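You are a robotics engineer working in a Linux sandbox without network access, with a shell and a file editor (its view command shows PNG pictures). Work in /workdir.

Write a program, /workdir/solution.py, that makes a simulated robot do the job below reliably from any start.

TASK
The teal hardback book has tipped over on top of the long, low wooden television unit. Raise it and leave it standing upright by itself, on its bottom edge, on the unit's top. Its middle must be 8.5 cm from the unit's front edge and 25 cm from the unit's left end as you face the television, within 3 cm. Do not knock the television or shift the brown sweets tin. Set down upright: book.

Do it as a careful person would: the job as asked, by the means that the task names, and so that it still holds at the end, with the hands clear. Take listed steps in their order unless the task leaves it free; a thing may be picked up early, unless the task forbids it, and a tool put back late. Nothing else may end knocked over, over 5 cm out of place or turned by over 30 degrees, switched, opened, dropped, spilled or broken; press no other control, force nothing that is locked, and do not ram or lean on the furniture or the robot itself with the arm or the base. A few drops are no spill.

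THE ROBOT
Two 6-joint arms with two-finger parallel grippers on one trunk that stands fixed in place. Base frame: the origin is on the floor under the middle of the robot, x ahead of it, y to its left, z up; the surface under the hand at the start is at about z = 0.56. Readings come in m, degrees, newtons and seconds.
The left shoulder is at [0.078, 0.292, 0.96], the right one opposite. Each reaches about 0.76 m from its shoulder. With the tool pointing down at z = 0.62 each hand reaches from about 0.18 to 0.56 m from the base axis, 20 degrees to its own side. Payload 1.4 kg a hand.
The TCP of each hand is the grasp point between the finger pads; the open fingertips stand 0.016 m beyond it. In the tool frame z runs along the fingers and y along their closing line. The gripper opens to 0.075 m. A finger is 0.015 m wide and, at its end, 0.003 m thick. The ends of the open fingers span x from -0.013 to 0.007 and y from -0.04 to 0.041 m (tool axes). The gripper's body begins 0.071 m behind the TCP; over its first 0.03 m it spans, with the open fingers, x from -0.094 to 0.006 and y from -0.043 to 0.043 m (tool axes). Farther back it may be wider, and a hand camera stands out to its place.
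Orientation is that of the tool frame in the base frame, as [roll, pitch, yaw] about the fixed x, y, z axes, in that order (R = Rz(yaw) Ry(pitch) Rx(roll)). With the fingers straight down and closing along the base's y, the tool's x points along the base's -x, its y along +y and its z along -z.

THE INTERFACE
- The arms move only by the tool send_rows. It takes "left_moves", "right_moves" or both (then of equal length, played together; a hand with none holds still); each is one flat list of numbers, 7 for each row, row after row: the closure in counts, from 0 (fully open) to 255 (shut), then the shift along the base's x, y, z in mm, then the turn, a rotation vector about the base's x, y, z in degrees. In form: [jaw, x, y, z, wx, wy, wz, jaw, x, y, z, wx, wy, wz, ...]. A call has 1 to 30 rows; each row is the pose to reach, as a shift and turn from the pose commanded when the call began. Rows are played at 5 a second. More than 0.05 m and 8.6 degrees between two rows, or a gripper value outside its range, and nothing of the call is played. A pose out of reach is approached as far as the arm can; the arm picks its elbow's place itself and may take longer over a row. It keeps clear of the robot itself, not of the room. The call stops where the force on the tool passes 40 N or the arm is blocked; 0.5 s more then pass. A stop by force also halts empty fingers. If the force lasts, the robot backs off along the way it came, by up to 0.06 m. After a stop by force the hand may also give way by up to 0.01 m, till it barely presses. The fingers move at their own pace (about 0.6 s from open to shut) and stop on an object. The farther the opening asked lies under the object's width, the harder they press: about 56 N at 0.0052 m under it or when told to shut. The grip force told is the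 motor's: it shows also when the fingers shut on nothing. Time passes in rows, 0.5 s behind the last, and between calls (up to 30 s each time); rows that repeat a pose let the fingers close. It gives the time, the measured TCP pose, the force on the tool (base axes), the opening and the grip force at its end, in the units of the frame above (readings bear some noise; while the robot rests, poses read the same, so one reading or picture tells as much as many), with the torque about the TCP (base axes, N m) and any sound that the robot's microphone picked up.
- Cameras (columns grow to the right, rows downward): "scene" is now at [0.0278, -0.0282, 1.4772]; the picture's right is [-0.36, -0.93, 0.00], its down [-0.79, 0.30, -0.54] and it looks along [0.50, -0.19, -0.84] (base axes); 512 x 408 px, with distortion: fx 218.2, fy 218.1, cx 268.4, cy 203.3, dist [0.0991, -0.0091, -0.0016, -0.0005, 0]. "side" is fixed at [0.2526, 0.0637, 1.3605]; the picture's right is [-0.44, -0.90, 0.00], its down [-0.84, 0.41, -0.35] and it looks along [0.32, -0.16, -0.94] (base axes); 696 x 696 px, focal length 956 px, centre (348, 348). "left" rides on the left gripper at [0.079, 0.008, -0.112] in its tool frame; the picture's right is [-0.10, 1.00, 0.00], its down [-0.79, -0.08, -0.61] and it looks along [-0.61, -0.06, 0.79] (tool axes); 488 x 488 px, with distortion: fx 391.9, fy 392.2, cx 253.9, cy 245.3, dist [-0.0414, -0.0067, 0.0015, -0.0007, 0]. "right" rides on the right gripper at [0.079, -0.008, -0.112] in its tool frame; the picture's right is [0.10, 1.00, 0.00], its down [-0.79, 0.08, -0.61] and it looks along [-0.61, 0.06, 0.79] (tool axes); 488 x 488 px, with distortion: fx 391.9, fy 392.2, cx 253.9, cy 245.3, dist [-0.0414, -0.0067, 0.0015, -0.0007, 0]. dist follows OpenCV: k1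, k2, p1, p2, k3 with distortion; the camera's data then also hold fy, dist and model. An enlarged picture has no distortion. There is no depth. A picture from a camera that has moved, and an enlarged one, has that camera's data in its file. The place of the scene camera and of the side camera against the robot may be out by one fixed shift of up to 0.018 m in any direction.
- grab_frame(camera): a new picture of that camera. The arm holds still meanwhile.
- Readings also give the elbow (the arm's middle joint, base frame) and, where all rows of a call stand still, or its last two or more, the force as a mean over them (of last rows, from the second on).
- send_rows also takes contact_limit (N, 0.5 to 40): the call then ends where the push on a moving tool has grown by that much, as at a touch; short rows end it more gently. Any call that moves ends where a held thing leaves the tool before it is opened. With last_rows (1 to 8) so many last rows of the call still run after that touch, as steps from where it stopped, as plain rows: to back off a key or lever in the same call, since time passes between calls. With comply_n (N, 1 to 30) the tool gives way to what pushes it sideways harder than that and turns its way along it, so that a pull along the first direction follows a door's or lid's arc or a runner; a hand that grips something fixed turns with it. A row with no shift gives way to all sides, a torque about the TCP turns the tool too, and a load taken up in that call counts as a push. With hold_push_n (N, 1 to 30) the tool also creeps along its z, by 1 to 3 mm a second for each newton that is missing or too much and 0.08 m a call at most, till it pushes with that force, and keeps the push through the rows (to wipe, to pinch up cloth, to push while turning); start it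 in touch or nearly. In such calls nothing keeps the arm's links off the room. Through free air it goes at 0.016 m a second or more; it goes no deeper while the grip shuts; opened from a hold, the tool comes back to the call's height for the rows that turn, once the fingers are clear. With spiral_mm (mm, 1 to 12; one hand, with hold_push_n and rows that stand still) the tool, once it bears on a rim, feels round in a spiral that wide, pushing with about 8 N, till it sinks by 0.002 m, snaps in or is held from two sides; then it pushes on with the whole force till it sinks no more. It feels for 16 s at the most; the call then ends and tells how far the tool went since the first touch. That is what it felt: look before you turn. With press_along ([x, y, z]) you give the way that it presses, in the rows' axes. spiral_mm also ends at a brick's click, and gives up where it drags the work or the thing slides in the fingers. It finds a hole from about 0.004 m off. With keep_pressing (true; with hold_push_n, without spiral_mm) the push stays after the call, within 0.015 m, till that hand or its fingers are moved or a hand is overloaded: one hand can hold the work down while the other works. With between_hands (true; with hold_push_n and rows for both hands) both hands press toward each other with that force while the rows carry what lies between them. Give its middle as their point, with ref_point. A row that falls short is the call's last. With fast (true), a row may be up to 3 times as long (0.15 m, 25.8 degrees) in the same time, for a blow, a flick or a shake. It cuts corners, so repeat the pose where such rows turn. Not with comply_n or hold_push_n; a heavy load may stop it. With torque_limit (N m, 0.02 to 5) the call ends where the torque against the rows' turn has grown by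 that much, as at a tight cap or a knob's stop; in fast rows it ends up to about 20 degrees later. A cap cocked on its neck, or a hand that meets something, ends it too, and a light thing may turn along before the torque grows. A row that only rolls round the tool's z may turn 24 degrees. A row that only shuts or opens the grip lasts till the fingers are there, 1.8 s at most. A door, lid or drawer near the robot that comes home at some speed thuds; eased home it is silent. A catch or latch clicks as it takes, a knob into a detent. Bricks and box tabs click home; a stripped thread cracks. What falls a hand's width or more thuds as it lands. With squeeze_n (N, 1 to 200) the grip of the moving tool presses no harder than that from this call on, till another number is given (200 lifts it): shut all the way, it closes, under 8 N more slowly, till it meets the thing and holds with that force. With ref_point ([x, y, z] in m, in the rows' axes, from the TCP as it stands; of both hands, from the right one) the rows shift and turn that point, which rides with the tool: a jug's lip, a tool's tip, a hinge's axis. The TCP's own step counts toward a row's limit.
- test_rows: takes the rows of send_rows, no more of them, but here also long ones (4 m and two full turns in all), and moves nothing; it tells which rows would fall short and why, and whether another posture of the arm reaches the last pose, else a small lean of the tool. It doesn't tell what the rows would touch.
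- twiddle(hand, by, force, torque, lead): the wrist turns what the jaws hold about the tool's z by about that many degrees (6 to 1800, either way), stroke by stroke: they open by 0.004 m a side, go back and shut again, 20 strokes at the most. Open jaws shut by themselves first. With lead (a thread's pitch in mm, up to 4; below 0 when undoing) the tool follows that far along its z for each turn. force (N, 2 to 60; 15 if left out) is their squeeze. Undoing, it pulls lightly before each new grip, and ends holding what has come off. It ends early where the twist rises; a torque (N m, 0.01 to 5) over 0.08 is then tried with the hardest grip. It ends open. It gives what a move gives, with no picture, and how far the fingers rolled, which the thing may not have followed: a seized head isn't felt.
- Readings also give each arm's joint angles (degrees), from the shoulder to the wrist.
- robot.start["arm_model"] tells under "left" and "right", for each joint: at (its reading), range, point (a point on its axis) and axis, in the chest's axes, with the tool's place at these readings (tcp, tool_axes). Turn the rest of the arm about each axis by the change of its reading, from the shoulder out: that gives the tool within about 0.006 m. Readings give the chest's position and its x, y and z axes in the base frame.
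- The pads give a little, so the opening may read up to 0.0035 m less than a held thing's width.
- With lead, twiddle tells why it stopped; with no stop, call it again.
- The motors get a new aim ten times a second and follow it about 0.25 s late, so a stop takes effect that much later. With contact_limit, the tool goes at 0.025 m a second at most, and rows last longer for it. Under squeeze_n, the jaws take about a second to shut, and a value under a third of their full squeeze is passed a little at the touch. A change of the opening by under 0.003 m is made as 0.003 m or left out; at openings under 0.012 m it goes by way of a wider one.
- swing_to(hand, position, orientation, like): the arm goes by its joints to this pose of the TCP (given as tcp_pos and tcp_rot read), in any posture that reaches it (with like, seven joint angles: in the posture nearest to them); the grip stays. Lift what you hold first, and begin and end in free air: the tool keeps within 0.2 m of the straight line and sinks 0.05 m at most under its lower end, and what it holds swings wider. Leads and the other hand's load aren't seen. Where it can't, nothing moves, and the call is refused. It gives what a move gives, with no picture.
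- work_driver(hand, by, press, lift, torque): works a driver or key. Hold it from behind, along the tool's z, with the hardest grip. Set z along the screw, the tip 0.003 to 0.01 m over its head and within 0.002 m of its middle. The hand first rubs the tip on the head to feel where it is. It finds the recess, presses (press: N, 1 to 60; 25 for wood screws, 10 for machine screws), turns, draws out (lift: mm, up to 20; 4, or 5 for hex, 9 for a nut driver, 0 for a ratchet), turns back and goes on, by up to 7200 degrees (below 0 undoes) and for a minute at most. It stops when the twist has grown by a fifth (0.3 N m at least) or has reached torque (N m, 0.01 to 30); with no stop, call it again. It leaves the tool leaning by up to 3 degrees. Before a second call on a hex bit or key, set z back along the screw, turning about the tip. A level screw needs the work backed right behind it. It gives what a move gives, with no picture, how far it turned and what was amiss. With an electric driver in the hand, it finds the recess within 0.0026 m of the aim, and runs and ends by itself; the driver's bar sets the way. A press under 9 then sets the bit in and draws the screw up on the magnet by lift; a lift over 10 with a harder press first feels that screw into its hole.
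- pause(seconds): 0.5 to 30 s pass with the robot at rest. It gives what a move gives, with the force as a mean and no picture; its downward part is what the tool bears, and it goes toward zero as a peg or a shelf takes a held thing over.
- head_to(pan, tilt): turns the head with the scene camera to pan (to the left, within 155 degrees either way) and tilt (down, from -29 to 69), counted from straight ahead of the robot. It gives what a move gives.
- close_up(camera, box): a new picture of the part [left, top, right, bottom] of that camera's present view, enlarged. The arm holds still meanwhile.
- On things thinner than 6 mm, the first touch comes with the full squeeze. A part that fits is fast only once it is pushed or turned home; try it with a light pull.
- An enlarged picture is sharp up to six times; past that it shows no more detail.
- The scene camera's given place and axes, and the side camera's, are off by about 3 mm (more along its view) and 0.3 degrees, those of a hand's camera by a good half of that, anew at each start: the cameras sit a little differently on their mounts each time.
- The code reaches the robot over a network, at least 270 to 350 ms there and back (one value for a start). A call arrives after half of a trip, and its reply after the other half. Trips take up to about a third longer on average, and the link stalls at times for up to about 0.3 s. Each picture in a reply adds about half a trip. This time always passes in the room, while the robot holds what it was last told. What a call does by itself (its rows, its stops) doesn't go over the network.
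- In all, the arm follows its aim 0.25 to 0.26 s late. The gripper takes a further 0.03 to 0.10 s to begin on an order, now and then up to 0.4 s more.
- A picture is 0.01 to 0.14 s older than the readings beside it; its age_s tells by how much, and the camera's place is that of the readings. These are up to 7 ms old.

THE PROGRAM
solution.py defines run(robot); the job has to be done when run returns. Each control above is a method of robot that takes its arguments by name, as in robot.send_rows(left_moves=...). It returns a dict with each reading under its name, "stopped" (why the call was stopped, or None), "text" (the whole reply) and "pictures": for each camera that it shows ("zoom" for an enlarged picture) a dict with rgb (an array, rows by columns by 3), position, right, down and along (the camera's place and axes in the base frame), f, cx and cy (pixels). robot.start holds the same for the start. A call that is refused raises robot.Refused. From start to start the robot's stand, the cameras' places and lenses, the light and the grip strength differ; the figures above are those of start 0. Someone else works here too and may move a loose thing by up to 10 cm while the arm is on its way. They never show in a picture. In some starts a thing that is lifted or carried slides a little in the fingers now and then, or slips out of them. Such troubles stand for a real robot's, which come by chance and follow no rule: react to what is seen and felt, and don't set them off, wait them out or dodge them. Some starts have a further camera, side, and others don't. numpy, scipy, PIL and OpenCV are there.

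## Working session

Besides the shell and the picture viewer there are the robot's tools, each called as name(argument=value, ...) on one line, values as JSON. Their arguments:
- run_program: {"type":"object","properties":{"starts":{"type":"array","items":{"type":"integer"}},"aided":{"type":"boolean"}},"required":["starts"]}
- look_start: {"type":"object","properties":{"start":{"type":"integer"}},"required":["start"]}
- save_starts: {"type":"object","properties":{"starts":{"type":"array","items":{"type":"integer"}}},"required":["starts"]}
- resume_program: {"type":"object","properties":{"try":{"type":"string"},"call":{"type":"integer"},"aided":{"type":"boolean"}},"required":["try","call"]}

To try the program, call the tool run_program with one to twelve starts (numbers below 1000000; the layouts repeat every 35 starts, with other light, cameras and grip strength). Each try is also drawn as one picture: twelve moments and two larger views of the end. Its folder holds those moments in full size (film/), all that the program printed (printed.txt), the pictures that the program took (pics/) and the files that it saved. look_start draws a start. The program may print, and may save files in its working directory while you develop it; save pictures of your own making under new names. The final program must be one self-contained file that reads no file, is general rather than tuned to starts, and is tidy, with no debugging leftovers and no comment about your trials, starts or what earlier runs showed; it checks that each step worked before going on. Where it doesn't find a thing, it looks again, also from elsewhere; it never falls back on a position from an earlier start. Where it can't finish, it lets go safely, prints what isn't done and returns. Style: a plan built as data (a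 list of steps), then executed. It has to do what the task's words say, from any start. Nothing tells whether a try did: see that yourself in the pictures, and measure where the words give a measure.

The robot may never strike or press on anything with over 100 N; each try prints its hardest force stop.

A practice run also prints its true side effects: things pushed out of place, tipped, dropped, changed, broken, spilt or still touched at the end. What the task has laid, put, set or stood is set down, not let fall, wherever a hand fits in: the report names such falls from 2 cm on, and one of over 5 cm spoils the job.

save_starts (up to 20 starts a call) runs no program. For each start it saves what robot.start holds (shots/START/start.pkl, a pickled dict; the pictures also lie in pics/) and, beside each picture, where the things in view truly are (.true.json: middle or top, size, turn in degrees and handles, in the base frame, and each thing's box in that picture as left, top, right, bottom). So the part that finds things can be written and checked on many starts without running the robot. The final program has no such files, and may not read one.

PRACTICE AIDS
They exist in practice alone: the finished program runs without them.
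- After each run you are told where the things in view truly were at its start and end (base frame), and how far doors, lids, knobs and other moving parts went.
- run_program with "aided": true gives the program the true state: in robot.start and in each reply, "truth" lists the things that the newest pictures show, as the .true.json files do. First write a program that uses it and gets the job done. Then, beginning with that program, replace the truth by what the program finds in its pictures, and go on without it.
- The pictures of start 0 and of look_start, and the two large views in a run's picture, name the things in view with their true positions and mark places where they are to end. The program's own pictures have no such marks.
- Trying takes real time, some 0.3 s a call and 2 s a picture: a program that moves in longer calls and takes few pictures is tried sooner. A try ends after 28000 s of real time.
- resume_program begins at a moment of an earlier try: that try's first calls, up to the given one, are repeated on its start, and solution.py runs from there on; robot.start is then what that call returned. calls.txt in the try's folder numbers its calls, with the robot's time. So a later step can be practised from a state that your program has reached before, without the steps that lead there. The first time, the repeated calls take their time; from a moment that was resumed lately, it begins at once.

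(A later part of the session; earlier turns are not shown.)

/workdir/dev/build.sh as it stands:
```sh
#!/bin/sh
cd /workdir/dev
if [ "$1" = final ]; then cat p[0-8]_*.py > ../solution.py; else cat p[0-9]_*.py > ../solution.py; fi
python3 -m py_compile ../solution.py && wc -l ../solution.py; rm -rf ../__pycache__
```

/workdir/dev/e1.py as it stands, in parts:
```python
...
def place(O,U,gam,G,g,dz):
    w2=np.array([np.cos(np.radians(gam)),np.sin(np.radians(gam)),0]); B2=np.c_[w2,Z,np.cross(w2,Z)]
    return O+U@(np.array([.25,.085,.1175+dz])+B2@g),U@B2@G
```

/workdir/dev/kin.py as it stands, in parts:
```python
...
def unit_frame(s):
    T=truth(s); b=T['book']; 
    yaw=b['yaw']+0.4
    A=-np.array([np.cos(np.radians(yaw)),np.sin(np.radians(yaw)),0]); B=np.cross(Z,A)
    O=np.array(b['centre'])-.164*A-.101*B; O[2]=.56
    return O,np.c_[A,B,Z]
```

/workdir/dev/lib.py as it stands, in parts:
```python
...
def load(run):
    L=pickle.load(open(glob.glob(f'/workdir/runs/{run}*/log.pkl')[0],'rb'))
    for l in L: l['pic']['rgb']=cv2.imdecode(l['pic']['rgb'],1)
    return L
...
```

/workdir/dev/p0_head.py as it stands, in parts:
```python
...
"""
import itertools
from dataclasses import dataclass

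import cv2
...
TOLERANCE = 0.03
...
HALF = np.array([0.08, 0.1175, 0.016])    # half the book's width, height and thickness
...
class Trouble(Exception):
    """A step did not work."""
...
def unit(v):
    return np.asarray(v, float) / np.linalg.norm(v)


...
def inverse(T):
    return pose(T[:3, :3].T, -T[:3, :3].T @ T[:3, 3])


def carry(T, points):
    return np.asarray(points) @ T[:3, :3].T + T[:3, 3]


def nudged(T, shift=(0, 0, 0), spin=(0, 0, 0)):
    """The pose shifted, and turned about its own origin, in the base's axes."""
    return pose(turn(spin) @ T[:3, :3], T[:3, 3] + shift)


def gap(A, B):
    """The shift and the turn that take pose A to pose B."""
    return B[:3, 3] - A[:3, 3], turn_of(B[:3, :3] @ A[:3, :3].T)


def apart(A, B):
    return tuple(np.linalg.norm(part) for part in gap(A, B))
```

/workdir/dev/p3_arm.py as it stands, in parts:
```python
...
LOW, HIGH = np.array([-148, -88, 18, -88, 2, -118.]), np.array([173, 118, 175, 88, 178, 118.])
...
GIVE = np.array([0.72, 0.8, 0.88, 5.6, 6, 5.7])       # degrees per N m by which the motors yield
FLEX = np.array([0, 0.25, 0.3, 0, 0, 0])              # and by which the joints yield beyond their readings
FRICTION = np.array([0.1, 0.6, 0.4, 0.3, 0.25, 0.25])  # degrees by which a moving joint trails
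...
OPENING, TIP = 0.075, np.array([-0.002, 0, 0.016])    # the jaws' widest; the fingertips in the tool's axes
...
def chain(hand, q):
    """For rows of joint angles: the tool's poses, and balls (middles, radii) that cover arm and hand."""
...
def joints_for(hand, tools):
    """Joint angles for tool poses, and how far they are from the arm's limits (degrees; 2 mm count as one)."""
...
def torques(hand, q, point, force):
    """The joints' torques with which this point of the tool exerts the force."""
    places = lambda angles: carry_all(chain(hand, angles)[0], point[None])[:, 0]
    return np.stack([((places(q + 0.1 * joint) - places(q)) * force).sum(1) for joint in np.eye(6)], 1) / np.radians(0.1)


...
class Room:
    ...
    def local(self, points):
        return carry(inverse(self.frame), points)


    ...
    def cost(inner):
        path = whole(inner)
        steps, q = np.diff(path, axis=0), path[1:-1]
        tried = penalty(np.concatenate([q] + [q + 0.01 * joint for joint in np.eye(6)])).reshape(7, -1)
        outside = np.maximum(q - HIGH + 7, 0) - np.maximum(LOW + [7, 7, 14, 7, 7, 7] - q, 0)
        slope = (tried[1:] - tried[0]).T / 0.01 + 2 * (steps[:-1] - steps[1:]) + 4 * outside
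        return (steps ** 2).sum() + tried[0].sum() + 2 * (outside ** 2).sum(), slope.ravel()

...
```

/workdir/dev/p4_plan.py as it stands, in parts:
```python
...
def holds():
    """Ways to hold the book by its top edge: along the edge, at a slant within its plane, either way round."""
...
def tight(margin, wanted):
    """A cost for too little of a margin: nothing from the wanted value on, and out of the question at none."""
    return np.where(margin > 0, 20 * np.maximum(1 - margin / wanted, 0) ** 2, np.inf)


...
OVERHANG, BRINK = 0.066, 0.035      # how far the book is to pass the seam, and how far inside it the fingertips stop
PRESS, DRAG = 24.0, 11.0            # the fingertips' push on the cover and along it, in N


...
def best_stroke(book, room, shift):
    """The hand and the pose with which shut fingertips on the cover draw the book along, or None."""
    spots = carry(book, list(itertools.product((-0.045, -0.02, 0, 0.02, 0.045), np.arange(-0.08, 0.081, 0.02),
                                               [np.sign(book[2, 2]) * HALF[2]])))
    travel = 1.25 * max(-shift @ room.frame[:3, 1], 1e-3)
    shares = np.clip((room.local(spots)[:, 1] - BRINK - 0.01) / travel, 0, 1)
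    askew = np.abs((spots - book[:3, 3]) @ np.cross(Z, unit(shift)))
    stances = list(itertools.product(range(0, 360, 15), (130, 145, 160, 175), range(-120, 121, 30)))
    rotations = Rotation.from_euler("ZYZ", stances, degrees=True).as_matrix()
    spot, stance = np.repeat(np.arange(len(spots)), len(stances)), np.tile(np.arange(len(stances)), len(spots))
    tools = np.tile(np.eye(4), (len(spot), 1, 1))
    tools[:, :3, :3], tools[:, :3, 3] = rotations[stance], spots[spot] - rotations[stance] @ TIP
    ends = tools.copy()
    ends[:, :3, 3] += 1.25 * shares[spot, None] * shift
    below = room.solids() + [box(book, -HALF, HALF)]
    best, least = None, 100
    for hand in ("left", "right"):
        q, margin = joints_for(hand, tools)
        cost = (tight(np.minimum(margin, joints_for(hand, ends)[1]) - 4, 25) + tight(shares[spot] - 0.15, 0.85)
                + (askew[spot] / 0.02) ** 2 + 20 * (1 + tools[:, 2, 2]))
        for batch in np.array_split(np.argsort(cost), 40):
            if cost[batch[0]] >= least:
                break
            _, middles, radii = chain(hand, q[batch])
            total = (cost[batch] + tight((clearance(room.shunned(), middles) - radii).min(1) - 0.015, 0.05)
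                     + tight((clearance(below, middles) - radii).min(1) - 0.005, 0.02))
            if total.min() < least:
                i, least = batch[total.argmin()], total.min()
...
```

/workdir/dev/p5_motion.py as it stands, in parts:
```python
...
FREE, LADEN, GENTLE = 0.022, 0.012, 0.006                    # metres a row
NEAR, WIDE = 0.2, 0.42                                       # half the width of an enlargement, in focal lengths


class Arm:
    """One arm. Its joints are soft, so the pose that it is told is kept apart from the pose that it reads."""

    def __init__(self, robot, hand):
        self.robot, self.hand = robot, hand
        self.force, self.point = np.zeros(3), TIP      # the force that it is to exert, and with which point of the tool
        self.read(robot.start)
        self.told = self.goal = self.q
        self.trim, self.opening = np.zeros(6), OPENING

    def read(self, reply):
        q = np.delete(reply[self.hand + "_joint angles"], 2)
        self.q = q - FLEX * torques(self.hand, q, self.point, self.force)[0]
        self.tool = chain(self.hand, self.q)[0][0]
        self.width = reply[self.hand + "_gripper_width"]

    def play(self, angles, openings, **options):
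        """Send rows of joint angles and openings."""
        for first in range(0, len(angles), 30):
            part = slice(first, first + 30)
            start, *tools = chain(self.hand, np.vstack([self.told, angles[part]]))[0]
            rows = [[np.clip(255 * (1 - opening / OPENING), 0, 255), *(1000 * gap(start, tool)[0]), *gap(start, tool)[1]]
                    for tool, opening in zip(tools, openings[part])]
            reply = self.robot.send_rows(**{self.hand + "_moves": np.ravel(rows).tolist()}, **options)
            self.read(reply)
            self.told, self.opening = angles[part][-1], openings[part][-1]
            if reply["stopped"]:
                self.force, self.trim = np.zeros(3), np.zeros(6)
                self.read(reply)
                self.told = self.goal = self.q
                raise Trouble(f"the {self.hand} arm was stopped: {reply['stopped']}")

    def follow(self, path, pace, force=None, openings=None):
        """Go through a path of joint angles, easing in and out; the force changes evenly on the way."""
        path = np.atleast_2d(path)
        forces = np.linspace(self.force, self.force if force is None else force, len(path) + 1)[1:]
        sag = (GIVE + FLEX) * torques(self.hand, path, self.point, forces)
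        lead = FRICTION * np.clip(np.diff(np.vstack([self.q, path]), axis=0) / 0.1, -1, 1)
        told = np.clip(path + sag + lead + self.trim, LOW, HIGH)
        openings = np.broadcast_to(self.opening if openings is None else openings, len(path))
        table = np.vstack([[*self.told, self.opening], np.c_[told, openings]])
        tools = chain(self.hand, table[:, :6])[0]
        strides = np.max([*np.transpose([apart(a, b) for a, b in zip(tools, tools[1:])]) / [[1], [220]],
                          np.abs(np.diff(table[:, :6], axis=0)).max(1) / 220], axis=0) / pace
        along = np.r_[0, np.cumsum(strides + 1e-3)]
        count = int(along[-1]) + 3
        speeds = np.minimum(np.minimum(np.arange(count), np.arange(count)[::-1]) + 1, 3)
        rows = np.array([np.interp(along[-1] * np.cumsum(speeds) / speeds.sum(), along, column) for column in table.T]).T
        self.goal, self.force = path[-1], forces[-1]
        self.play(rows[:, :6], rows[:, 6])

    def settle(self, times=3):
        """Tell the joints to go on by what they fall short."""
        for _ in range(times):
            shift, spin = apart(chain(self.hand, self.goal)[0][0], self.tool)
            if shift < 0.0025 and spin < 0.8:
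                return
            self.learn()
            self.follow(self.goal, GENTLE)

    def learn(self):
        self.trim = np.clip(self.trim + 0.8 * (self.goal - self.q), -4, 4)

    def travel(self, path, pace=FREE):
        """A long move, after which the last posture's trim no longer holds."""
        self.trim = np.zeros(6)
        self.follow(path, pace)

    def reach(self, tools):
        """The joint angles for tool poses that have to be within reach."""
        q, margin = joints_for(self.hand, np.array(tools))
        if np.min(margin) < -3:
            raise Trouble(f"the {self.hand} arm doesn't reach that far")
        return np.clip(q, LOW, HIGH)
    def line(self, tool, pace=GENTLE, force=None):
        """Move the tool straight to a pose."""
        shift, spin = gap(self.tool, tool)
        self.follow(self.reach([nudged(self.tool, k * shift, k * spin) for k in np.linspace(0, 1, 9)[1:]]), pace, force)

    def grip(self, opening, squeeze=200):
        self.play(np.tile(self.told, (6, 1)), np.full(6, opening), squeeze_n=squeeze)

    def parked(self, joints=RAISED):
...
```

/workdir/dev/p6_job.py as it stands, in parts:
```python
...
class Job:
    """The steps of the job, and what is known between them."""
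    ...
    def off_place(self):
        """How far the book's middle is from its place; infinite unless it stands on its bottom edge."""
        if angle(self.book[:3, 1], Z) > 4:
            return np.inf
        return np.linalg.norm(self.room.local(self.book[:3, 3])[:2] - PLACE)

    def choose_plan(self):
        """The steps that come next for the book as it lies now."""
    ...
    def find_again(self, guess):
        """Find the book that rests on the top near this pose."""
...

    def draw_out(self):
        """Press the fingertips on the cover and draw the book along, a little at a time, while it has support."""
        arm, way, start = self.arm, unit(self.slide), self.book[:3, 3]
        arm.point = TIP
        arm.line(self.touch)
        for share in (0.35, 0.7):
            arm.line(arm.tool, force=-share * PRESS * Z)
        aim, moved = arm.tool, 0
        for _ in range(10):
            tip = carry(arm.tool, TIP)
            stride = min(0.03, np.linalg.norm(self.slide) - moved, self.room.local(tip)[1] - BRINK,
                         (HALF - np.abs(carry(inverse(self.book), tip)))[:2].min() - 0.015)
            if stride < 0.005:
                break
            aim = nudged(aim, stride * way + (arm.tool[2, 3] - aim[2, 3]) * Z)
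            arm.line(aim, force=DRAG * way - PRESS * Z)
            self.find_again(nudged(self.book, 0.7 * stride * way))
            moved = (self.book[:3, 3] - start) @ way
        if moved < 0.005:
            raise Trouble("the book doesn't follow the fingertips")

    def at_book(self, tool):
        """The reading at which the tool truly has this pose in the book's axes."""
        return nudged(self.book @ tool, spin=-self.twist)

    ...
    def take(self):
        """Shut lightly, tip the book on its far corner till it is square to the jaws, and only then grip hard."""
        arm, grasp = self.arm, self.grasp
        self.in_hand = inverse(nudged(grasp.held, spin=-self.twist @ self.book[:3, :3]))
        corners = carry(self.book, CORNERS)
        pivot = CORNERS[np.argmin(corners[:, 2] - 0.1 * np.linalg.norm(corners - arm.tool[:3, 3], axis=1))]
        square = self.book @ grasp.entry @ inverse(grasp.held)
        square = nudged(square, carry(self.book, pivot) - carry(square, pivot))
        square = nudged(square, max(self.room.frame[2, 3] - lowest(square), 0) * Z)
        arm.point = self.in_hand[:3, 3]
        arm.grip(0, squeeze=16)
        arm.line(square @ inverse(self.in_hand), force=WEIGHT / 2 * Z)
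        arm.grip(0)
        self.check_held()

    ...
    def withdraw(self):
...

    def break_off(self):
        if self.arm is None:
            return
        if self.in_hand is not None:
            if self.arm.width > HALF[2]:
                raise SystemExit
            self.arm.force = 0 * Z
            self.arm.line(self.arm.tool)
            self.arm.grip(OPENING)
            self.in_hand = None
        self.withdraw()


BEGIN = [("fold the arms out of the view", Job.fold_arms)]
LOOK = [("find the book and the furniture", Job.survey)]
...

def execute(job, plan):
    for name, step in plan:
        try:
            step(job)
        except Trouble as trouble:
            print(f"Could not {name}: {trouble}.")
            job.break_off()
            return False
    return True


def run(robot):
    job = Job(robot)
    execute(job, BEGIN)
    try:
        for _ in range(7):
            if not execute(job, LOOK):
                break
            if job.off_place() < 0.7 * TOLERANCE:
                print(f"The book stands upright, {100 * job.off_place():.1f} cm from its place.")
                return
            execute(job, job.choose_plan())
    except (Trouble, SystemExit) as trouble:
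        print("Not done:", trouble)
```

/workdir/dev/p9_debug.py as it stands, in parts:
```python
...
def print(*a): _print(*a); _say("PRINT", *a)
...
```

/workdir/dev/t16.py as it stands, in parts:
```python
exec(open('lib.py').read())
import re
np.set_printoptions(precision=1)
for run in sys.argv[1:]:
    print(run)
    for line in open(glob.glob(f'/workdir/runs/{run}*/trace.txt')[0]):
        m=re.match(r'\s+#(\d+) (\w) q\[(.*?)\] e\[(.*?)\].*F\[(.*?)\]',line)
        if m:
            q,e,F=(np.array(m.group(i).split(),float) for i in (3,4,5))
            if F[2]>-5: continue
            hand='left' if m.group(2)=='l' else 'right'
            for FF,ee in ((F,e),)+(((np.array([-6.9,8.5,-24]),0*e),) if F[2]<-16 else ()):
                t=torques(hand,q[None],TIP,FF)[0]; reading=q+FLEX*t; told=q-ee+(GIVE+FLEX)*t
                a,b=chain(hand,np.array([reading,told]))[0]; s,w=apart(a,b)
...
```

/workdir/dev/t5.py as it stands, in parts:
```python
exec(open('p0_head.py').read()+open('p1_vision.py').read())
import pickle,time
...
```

```bash
cd /workdir/dev && python3 t16.py 019 | grep -v "\-0. *\-0\." | tail -22; python3 - <<'EOF'
def sub(f,a,b):
    s=open(f).read()
    if s.count(a)!=1: print('MISS',f,s.count(a),a[:40]); return
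    open(f,'w').write(s.replace(a,b))
sub('p4_plan.py','''PRESS, DRAG = 24.0, 11.0            # the fingertips' push on the cover and along it, in N
''','''PRESS, DRAG = 22.0, 9.5             # the fingertips' push on the cover and along it, in N
''')
sub('p4_plan.py','tight(np.minimum(margin, joints_for(hand, ends)[1]) - 4, 25)','tight(np.minimum(margin, joints_for(hand, ends)[1]) - 4, 20)')
sub('p4_plan.py','20 * (1 + tools[:, 2, 2])','40 * (1 + tools[:, 2, 2])')
sub('p4_plan.py','(130, 145, 160, 175)','(135, 145, 155, 165, 175)')
sub('p4_plan.py','travel = 1.25 * max(-shift @ room.frame[:3, 1], 1e-3)\n    shares = np.clip((room.local(spots)[:, 1] - BRINK - 0.01) / travel, 0, 1)',
 'shares = np.clip((room.local(spots)[:, 1] - BRINK - 0.02) / max(-shift @ room.frame[:3, 1], 1e-3), 0, 1)')
sub('p4_plan.py','1.25 * shares[spot, None] * shift','shares[spot, None] * shift')
s=open('p5_motion.py').read()
a=s.index('class Arm:'); b=s.index('    def settle(self')
s=s[:a]+'''class Arm:
    """One arm. Its joints are soft, so the pose that it is told is kept apart from the pose that it reads."""

    def __init__(self, robot, hand):
        self.robot, self.hand = robot, hand
        self.force, self.point = np.zeros(3), TIP      # the force that it is to exert, and with which point of the tool
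        self.read(robot.start)
        self.told = self.goal = self.q
        self.trim, self.opening, self.squeeze = np.zeros(6), OPENING, FIRM
        self.trail = []                                # the moves that retrace() undoes

    def read(self, reply):
        q = np.delete(reply[self.hand + "_joint angles"], 2)
        self.q = q - FLEX * torques(self.hand, q, self.point, self.force)[0]
        self.tool = chain(self.hand, self.q)[0][0]
        self.width = reply[self.hand + "_gripper_width"]

    def play(self, rows):
        """Send rows of six joint angles and an opening."""
        for part in np.split(rows, range(30, len(rows), 30)):
            start, *tools = chain(self.hand, np.vstack([self.told, part[:, :6]]))[0]
            moves = [[np.clip(255 * (1 - opening / OPENING), 0, 255), *(1000 * gap(start, tool)[0]), *gap(start, tool)[1]]
                     for tool, opening in zip(tools, part[:, 6])]
            reply = self.robot.send_rows(**{self.hand + "_moves": np.ravel(moves).tolist()}, squeeze_n=self.squeeze)
            if reply["stopped"]:
                self.force, self.trim = np.zeros(3), np.zeros(6)
                self.read(reply)
                self.told = self.goal = self.q
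                raise Trouble(f"the {self.hand} arm was {reply['stopped']}")
            self.read(reply)
            self.told, self.opening = part[-1, :6], part[-1, 6]

    def glide(self, table, pace):
        """Pass through such rows at an even pace, easing in and out."""
        table = np.vstack([[*self.told, self.opening], table])
        self.trail.append((table, pace, self.squeeze))
        tools = chain(self.hand, table[:, :6])[0]
        strides = np.max([*np.transpose([apart(a, b) for a, b in zip(tools, tools[1:])]) / [[1], [220]],
                          np.abs(np.diff(table[:, :6], axis=0)).max(1) / 220], axis=0) / pace
        along = np.r_[0, np.cumsum(strides + 1e-3)]
        count = int(along[-1]) + 3
        speeds = np.minimum(np.minimum(np.arange(count), np.arange(count)[::-1]) + 1, 3)
        self.play(np.array([np.interp(along[-1] * np.cumsum(speeds) / speeds.sum(), along, column) for column in table.T]).T)

    def follow(self, path, pace, force=None, openings=None):
        """Go through a path of joint angles, allowing for their give and friction; the force changes evenly on the way."""
        path = np.atleast_2d(path)
        forces = np.linspace(self.force, self.force if force is None else force, len(path) + 1)[1:]
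        sag = (GIVE + FLEX) * torques(self.hand, path, self.point, forces)
        lead = FRICTION * np.clip(np.diff(np.vstack([self.q, path]), axis=0) / 0.1, -1, 1)
        openings = np.broadcast_to(self.opening if openings is None else openings, len(path))
        self.goal, self.force = path[-1], forces[-1]
        self.glide(np.c_[np.clip(path + sag + lead + self.trim, LOW, HIGH), openings], pace)

    def retrace(self):
        """Go back along the trail, to where the arm bore no load."""
        self.force = np.zeros(3)
        for table, pace, self.squeeze in self.trail[::-1]:
            self.glide(table[::-1], pace)

    def within_means(self, force):
        """The force, lessened if the command would have to lead the tool so far that the arm counts as blocked."""
        sag = GIVE * torques(self.hand, self.q, self.point, force)[0]
        return force * min(1, MOST_LEAD / apart(*chain(self.hand, [self.q, self.q + sag])[0])[0])

'''+s[b:]
open('p5_motion.py','w').write(s)
sub('p5_motion.py','''        """A long move, after which the last posture's trim no longer holds."""
        self.trim = np.zeros(6)
''','''        """A long move from free air, after which the last posture's trim no longer holds."""
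        self.trim = np.zeros(6)
        if not self.force.any() and np.abs(self.told - self.q).max() > 3:
            self.told = self.q      # a stop has shifted the robot's own record of the command
''')
sub('p5_motion.py','''    def grip(self, opening, squeeze=200):
        self.play(np.tile(self.told, (6, 1)), np.full(6, opening), squeeze_n=squeeze)
''','''    def grip(self, opening, squeeze=FIRM):
        self.squeeze = squeeze
        self.play(np.tile([*self.told, opening], (6, 1)))
''')
sub('p5_motion.py','''NEAR, WIDE''','''LIGHT, FIRM = 16, 200                                        # limits of the jaws' squeeze, in N
MOST_LEAD = 0.215                                            # how far the command may lead the tool, in m
NEAR, WIDE''')
sub('p6_job.py','''        arm.grip(0, squeeze=16)
''','''        arm.trail = []
        arm.grip(0, LIGHT)
''')
s=open('p6_job.py').read()
a=s.index('    def draw_out(self):'); b=s.index('    def at_book(self')
s=s[:a]+'''    def draw_out(self):
        """Press the fingertips on the cover and draw the book along, as long as they have the top under them."""
        arm, way, start = self.arm, unit(self.slide), self.book[:3, 3]
        arm.point = TIP
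        arm.line(self.touch)
        push = arm.within_means(DRAG * way - PRESS * Z)
        for share in (0.4, 0.8):
            arm.line(arm.tool, LADEN, share * push * Z)
        aim, moved = arm.tool, 0
        for _ in range(6):
            tip = carry(arm.tool, TIP)
            stride = min(0.045, np.linalg.norm(self.slide) - moved, self.room.local(tip)[1] - BRINK,
                         (HALF - np.abs(carry(inverse(self.book), tip)))[:2].min() - 0.01)
            if stride < 0.005:
                break
            aim = nudged(aim, stride * way + (arm.tool[2, 3] - aim[2, 3]) * Z)
            arm.line(aim, LADEN, push)
            self.find_again(nudged(self.book, 0.8 * stride * way))
            moved = (self.book[:3, 3] - start) @ way
        if moved < 0.005:
            raise Trouble("the book doesn't follow the fingertips")

'''+s[b:]
a=s.index('    def break_off(self):'); b=s.index('BEGIN = ')
s=s[:a]+'''    def break_off(self):
        """After a step has failed: lay a book that is still held back where it was taken, let go and withdraw."""
        if self.in_hand is not None:
            if self.arm.width > HALF[2]:
                with suppress(Trouble):
                    self.arm.retrace()
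            self.arm.force, self.in_hand = np.zeros(3), None
            self.arm.grip(OPENING)
        if self.arm is not None:
            self.withdraw()


'''+s[b:]
a=s.index('def execute(')
s=s[:a]+'''def execute(job, plan):
    """Run the plan's steps in turn; at the first that fails, say why and get the hand clear."""
    for name, step in plan:
        try:
            step(job)
        except (Trouble, job.robot.Refused) as trouble:
            print(f"Could not {name}: {trouble}.")
            job.break_off()
            return False
    return True


def run(robot):
    job = Job(robot)
    try:
        execute(job, BEGIN)
        for tries_left in range(TRIES, -1, -1):
            if not execute(job, LOOK):
                break
            if job.off_place() < 0.8 * TOLERANCE:
                print(f"The book stands upright, {100 * job.off_place():.1f} cm from its place.")
                return
            if tries_left:
                execute(job, job.choose_plan())
    except (Trouble, robot.Refused) as trouble:
        print(f"Could not go on: {trouble}.")
    print("Not done: the book is not known to stand upright at its place.")
'''
s=s.replace('''BEGIN = [''','''TRIES = 10
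BEGIN = [''')
open('p6_job.py','w').write(s)
sub('p0_head.py','import itertools\n','import itertools\nfrom contextlib import suppress\n')
EOF
./build.sh; grep -n "def torques" -A4 p3_arm.py
```

```text
25 [  5.4  -6.6 -19. ] [-4.4  8.6  0.3  3.7 16.5 -4.2] 136 mm 21.5 deg
25 [ -6.9   8.5 -24. ] [ 4.2 11.2  7.  13.1 -8.4  1.9] 213 mm 32.9 deg
33 [ -6.9   8.5 -24. ] [  4.2  11.    6.8  13.1 -11.4   2.5] 214 mm 33.2 deg
34 [ -5.4   6.6 -19. ] [ 3.3  9.9  2.6 14.7 -7.7  2.4] 177 mm 28.6 deg
34 [ -6.9   8.5 -24. ] [  4.3  11.    6.8  14.1 -11.1   2.4] 219 mm 34.3 deg
35 [ -5.4   6.6 -19. ] [ 3.5  9.4  2.5 12.5 -7.6  2.8] 164 mm 26.0 deg
35 [ -6.9   8.5 -24. ] [  4.2  10.5   6.3  12.4 -11.6   2.4] 205 mm 31.8 deg
43 [ -6.9   8.5 -24. ] [  4.2  10.6   6.4  12.3 -11.4   2.5] 205 mm 31.8 deg
44 [  6.2  -7.7 -22. ] [-3.8  9.4  2.2  9.3 10.2 -2.6] 155 mm 23.7 deg
44 [ -6.9   8.5 -24. ] [  4.2  10.6   6.4  12.8 -11.6   2.5] 207 mm 32.4 deg
45 [  6.2  -7.7 -22. ] [-4.3  9.3  1.7  5.4 17.6 -4.2] 154 mm 24.7 deg
45 [ -6.9   8.5 -24. ] [ 4.2 10.9  6.7 12.8 -8.8  2. ] 207 mm 32.1 deg
53 [ -6.9   8.5 -24. ] [  4.2  10.7   6.4   9.4 -11.5   2.5] 193 mm 29.1 deg
54 [ -6.2   7.7 -22. ] [ 3.7 11.1  2.8 12.4 -9.   2.6] 179 mm 28.1 deg
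54 [ -6.9   8.5 -24. ] [  4.2  10.7   6.4  10.2 -11.1   2.4] 195 mm 29.8 deg
55 [ -6.2   7.7 -22. ] [ 3.1 10.7  1.7  8.4 -8.   2.5] 152 mm 22.6 deg
55 [ -6.9   8.5 -24. ] [  4.1  10.1   5.7   7.5 -11.1   2.4] 175 mm 26.1 deg
63 [ -6.9   8.5 -24. ] [  4.1  10.    5.9  19.  -11.7   2.6] 226 mm 37.4 deg
64 [  5.4  -6.6 -19. ] [-3.2  7.2  2.1 16.3  8.9 -2. ] 160 mm 27.6 deg
64 [ -6.9   8.5 -24. ] [  4.1  10.    5.9  19.8 -11.8   2.6] 229 mm 38.3 deg
65 [  5.4  -6.6 -19. ] [-4.2  7.2  1.4 12.3 15.8 -3.9] 153 mm 27.1 deg
65 [ -6.9   8.5 -24. ] [ 4.  10.2  6.2 19.6 -8.9  2.1] 229 mm 37.9 deg
1409 ../solution.py
78:def torques(hand, q, point, force):
79-    """The joints' torques with which this point of the tool exerts the force."""
80-    places = lambda angles: carry_all(chain(hand, angles)[0], point[None])[:, 0]
81-    return np.stack([((places(q + 0.1 * joint) - places(q)) * force).sum(1) for joint in np.eye(6)], 1) / np.radians(0.1)
82-grep: warning: stray \ before -
```

```bash
cd /workdir/dev && python3 - <<'EOF'
def sub(f,a,b):
    s=open(f).read()
    if s.count(a)!=1: print('MISS',f,s.count(a),a[:40]); return
    open(f,'w').write(s.replace(a,b))
sub('p5_motion.py','''        """Go back along the trail, to where the arm bore no load."""
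        self.force = np.zeros(3)
        for table, pace, self.squeeze in self.trail[::-1]:
            self.glide(table[::-1], pace)
''','''        """Go back along the trail, for as long as the jaws have the book between them."""
        for table, pace, squeeze in self.trail[::-1]:
            if self.width > HALF[2]:
                self.squeeze = squeeze
                self.glide(table[::-1], pace)
''')
sub('p6_job.py','''            if self.arm.width > HALF[2]:
                with suppress(Trouble):
                    self.arm.retrace()
''','''            with suppress(Trouble):
                self.arm.retrace()
''')
EOF
cat > res.py <<'EOF'
"""true end error from the last TRUE entry of each trace"""
import sys,glob,re,numpy as np,kin
for pat in sys.argv[1:]:
  for d in sorted(glob.glob(f'/workdir/runs/{pat}*'),key=lambda d:(d.split('_')[0],int(d.split('start')[1]))):
    s=int(d.split('start')[1]); t=open(d+'/trace.txt').read()
    m=re.findall(r'TRUE \[(.*?)\] yaw\S+ tilt(\S+)',t)
    O,U=kin.unit_frame(s%35)
    e=((np.array(m[-1][0].split(','),float)-O)@U)[:2]-[.25,.085] if m else np.zeros(2)
    print(s,s%35,'err',np.round(e*1000),'%.0f'%(1000*np.linalg.norm(e)),'tilt',m and m[-1][1],'|',' / '.join(x[:110] for x in re.findall(r'PRINT (.*)',t)),'|',re.findall(r'grasp (\w).*lean(\S+) cost(\S+)',t)[-1:])
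EOF
./build.sh
```

```text
1409 ../solution.py
```

run_program(starts=[7,8,9,10,11,13,14,15,16,17,18,19], aided=true)

```text
start 7: the program ran to its end; ended at 129 s after 48 calls; force stops 0; side effects: none; picture: runs/020_start7/film.png
truly, at the start (base frame, m): book middle [0.623, 0.093, 0.6], turned 46.0 degrees; television middle [0.3, -0.409, 0.8], turned -134.0 degrees; television cord middle [0.61, -0.299, 0.592]; television plug middle [0.755, -0.221, 0.78], turned -134.0 degrees; sweets tin middle [0.713, 0.123, 0.577], turned 136.0 degrees
truly, at the end (base frame, m): book middle [0.547, 0.046, 0.677], turned 176.0 degrees
truly, parts that move: toy cupboard left door turns from 0 (shut) to 100 (open) degrees: 0 at the start, 0 to 0 on the way, 0 at the end; toy cupboard right door turns from 0 (shut) to 100 (open) degrees: 0 at the start, 0 to 0 on the way, 0 at the end
The book stands upright, 0.4 cm from its place.

start 8: the program ran to its end; ended at 370 s after 137 calls; force stops 0; side effects: books book5 was dropped, not set down; picture: runs/020_start8/film.png
truly, at the start (base frame, m): book middle [0.643, 0.011, 0.6], turned 42.0 degrees; television middle [0.285, -0.467, 0.8], turned -138.0 degrees; television cord middle [0.601, -0.379, 0.592]; television plug middle [0.752, -0.312, 0.78], turned -138.0 degrees
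truly, at the end (base frame, m): book middle [0.512, 0.016, 0.576], turned -38.0 degrees; television rack top top [0.641, 0.033, 0.56], turned -138.0 degrees
truly, parts that move: toy cupboard left door turns from 0 (shut) to 100 (open) degrees: 0 at the start, 0 to 0 on the way, 0 at the end; toy cupboard right door turns from 0 (shut) to 100 (open) degrees: 0 at the start, 0 to 0 on the way, 0 at the end
Could not carry the book over its place: the left arm was stopped in row 22 (left hand): the held thing left the tool; the commanded pose is now the measured one.
Could not lift the book: the left arm was stopped in row 19 (left hand): the held thing left the tool; the commanded pose is now the measured one.
Could not bring the hand to the book: there is no free way to the book.
Could not bring the hand to the book: there is no free way to the book.
Could not bring the hand to the book: there is no free way to the book.
Could not bring the hand to the book: there is no free way to the book.
Could not bring the hand to the book: there is no free way to the book.
Could not bring the hand to the book: there is no free way to the book.
Could not bring the hand to the book: there is no free way to the book.
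Could not bring the hand to the book: there is no free way to the book.
Not done: the book is not known to stand upright at its place.

start 9: the program ran to its end; ended at 147 s after 56 calls; force stops 0; side effects: none; picture: runs/020_start9/film.png
truly, at the start (base frame, m): book middle [0.597, 0.092, 0.6], turned 48.0 degrees; television middle [0.294, -0.422, 0.8], turned -131.0 degrees; television cord middle [0.599, -0.301, 0.592]; television plug middle [0.741, -0.217, 0.78], turned -131.0 degrees; sweets tin middle [0.686, 0.125, 0.577], turned 139.0 degrees; toy cupboard right door middle [0.367, 0.013, 0.332], turned to 0.0 degrees (shut 0.0, open 100.0)
truly, at the end (base frame, m): book middle [0.525, 0.038, 0.677], turned 180.0 degrees; television rack top top [0.593, 0.114, 0.56], turned -131.0 degrees
truly, parts that move: toy cupboard right door turns from 0 (shut) to 100 (open) degrees: 0 at the start, 0 to 0 on the way, 0 at the end; toy cupboard left door turns from 0 (shut) to 100 (open) degrees: 0 at the start, 0 to 0 on the way, 0 at the end
The book stands upright, 0.0 cm from its place.

start 10: the program ran to its end; ended at 148 s after 53 calls; force stops 0; side effects: none; picture: runs/020_start10/film.png
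truly, at the start (base frame, m): book middle [0.659, 0.08, 0.6], turned 47.0 degrees; television middle [0.344, -0.427, 0.8], turned -133.0 degrees; television cord middle [0.651, -0.312, 0.592]; sweets tin middle [0.748, 0.111, 0.577], turned 137.0 degrees; television plug middle [0.796, -0.232, 0.78], turned -133.0 degrees
truly, at the end (base frame, m): book middle [0.58, 0.033, 0.677], turned 178.0 degrees; television rack top top [0.655, 0.102, 0.56], turned -133.0 degrees
truly, parts that move: toy cupboard left door turns from 0 (shut) to 100 (open) degrees: 0 at the start, 0 to 0 on the way, 0 at the end; toy cupboard right door turns from 0 (shut) to 100 (open) degrees: 0 at the start, 0 to 0 on the way, 0 at the end
The book stands upright, 0.6 cm from its place.

start 11: the program ran to its end; ended at 149 s after 58 calls; force stops 0; side effects: none; picture: runs/020_start11/film.png
truly, at the start (base frame, m): book middle [0.594, 0.114, 0.6], turned 51.0 degrees; television middle [0.31, -0.412, 0.8], turned -129.0 degrees; television cord middle [0.611, -0.278, 0.592]; sweets tin middle [0.682, 0.15, 0.577], turned 141.0 degrees
truly, at the end (base frame, m): book middle [0.525, 0.061, 0.677], turned -178.0 degrees; television rack top top [0.589, 0.135, 0.56], turned -129.0 degrees
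truly, parts that move: toy cupboard left door turns from 0 (shut) to 100 (open) degrees: 0 at the start, 0 to 0 on the way, 0 at the end; toy cupboard right door turns from 0 (shut) to 100 (open) degrees: 0 at the start, 0 to 0 on the way, 0 at the end
The book stands upright, 0.5 cm from its place.

start 13: the program ran to its end; ended at 128 s after 49 calls; force stops 0; side effects: none; picture: runs/020_start13/film.png
truly, at the start (base frame, m): book middle [0.594, 0.13, 0.6], turned 51.0 degrees; television middle [0.317, -0.399, 0.8], turned -129.0 degrees; sweets tin middle [0.681, 0.168, 0.577], turned 141.0 degrees; television cord middle [0.616, -0.262, 0.592]; television plug middle [0.754, -0.171, 0.78], turned -129.0 degrees
truly, at the end (base frame, m): book middle [0.529, 0.076, 0.677], turned -178.0 degrees; television rack top top [0.589, 0.152, 0.56], turned -129.0 degrees
truly, parts that move: toy cupboard left door turns from 0 (shut) to 100 (open) degrees: 0 at the start, 0 to 0 on the way, 0 at the end; toy cupboard right door turns from 0 (shut) to 100 (open) degrees: 0 at the start, 0 to 0 on the way, 0 at the end
The book stands upright, 0.1 cm from its place.

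start 14: the program ran to its end; ended at 156 s after 59 calls; force stops 0; side effects: none; picture: runs/020_start14/film.png
truly, at the start (base frame, m): book middle [0.64, -0.017, 0.6], turned 43.0 degrees; television middle [0.29, -0.5, 0.8], turned -137.0 degrees; television cord middle [0.605, -0.407, 0.592]; television plug middle [0.755, -0.338, 0.78], turned -137.0 degrees
truly, at the end (base frame, m): book middle [0.553, -0.056, 0.677], turned 152.0 degrees
truly, parts that move: toy cupboard left door turns from 0 (shut) to 100 (open) degrees: 0 at the start, 0 to 0 on the way, 0 at the end; toy cupboard right door turns from 0 (shut) to 100 (open) degrees: 0 at the start, 0 to 0 on the way, 0 at the end
The book stands upright, 1.4 cm from its place.

start 15: the program ran to its end; ended at 133 s after 48 calls; force stops 0; side effects: none; picture: runs/020_start15/film.png
truly, at the start (base frame, m): book middle [0.632, 0.066, 0.6], turned 44.0 degrees; television middle [0.288, -0.422, 0.8], turned -136.0 degrees; sweets tin middle [0.723, 0.092, 0.577], turned 134.0 degrees; television plug middle [0.751, -0.254, 0.78], turned -136.0 degrees; toy cupboard right door middle [0.396, 0.006, 0.332], turned to 0.0 degrees (shut 0.0, open 100.0)
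truly, at the end (base frame, m): book middle [0.544, 0.023, 0.677], turned 174.0 degrees
truly, parts that move: toy cupboard right door turns from 0 (shut) to 100 (open) degrees: 0 at the start, 0 to 0 on the way, 0 at the end; toy cupboard left door turns from 0 (shut) to 100 (open) degrees: 0 at the start, 0 to 0 on the way, 0 at the end
The book stands upright, 1.2 cm from its place.

start 16: the program ran to its end; ended at 247 s after 87 calls; force stops 1, the hardest at 40 N; side effects: none; picture: runs/020_start16/film.png
truly, at the start (base frame, m): book middle [0.645, 0.06, 0.6], turned 48.0 degrees; television middle [0.335, -0.45, 0.8], turned -132.0 degrees; television cord middle [0.642, -0.333, 0.592]; television plug middle [0.785, -0.251, 0.78], turned -132.0 degrees
truly, at the end (base frame, m): book middle [0.562, 0.017, 0.677], turned 159.0 degrees; television rack top top [0.641, 0.082, 0.56], turned -132.0 degrees
truly, parts that move: toy cupboard left door turns from 0 (shut) to 100 (open) degrees: 0 at the start, 0 to 0 on the way, 0 at the end; toy cupboard right door turns from 0 (shut) to 100 (open) degrees: 0 at the start, 0 to 0 on the way, 0 at the end
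Could not bring the hand to the book: the book is no longer where it was.
Could not put the fingers round the book: the left arm was stopped in row 7 (left hand): the force on the tool passed its limit at 40 N (the readings are from after the stop); the commanded pose is now the measured one.
The book stands upright, 1.4 cm from its place.

start 17: the program ran to its end; ended at 149 s after 56 calls; force stops 0; side effects: none; picture: runs/020_start17/film.png
truly, at the start (base frame, m): book middle [0.514, -0.392, 0.6], turned 6.0 degrees; television cord middle [0.254, -0.686, 0.592]; television plug middle [0.416, -0.719, 0.78], turned -173.0 degrees; television middle [-0.054, -0.573, 0.8], turned -173.0 degrees; sweets tin middle [0.603, -0.427, 0.577], turned 97.0 degrees; toy cupboard right door middle [0.291, -0.298, 0.332], turned to 0.0 degrees (shut 0.0, open 100.0)
truly, at the end (base frame, m): book middle [0.423, -0.385, 0.677], turned 157.0 degrees
truly, parts that move: toy cupboard right door turns from 0 (shut) to 100 (open) degrees: 0 at the start, 0 to 0 on the way, 0 at the end; toy cupboard left door turns from 0 (shut) to 100 (open) degrees: 0 at the start, 0 to 0 on the way, 0 at the end
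The book stands upright, 0.2 cm from its place.

start 18: the program ran to its end; ended at 300 s after 94 calls; force stops 0; side effects: none; picture: runs/020_start18/film.png
truly, at the start (base frame, m): book middle [0.629, -0.02, 0.6], turned 45.0 degrees; television middle [0.296, -0.516, 0.8], turned -135.0 degrees; television cord middle [0.608, -0.412, 0.592]; television plug middle [0.755, -0.337, 0.78], turned -135.0 degrees; toy cupboard right door middle [0.395, -0.086, 0.332], turned to 0.0 degrees (shut 0.0, open 100.0); sweets tin middle [0.719, 0.008, 0.577], turned 135.0 degrees
truly, at the end (base frame, m): book middle [0.557, -0.067, 0.678], turned 6.0 degrees
truly, parts that move: toy cupboard right door turns from 0 (shut) to 100 (open) degrees: 0 at the start, 0 to 0 on the way, 0 at the end; toy cupboard left door turns from 0 (shut) to 100 (open) degrees: 0 at the start, 0 to 0 on the way, 0 at the end
Could not bring the hand to the book: the book is no longer where it was.
The book stands upright, 0.3 cm from its place.

start 19: the program ran to its end; ended at 194 s after 68 calls; force stops 0; side effects: none; picture: runs/020_start19/film.png
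truly, at the start (base frame, m): book middle [0.632, 0.073, 0.6], turned 46.0 degrees; television middle [0.307, -0.428, 0.8], turned -134.0 degrees; television cord middle [0.617, -0.319, 0.592]; television plug middle [0.763, -0.242, 0.78], turned -134.0 degrees; sweets tin middle [0.722, 0.102, 0.577], turned 136.0 degrees
truly, at the end (base frame, m): book middle [0.556, 0.031, 0.677], turned 178.0 degrees; television rack top top [0.629, 0.095, 0.56], turned -134.0 degrees
truly, parts that move: toy cupboard left door turns from 0 (shut) to 100 (open) degrees: 0 at the start, 0 to 0 on the way, 0 at the end; toy cupboard right door turns from 0 (shut) to 100 (open) degrees: 0 at the start, 0 to 0 on the way, 0 at the end
Could not bring the hand to the book: the book is no longer where it was.
The book stands upright, 0.7 cm from its place.
```

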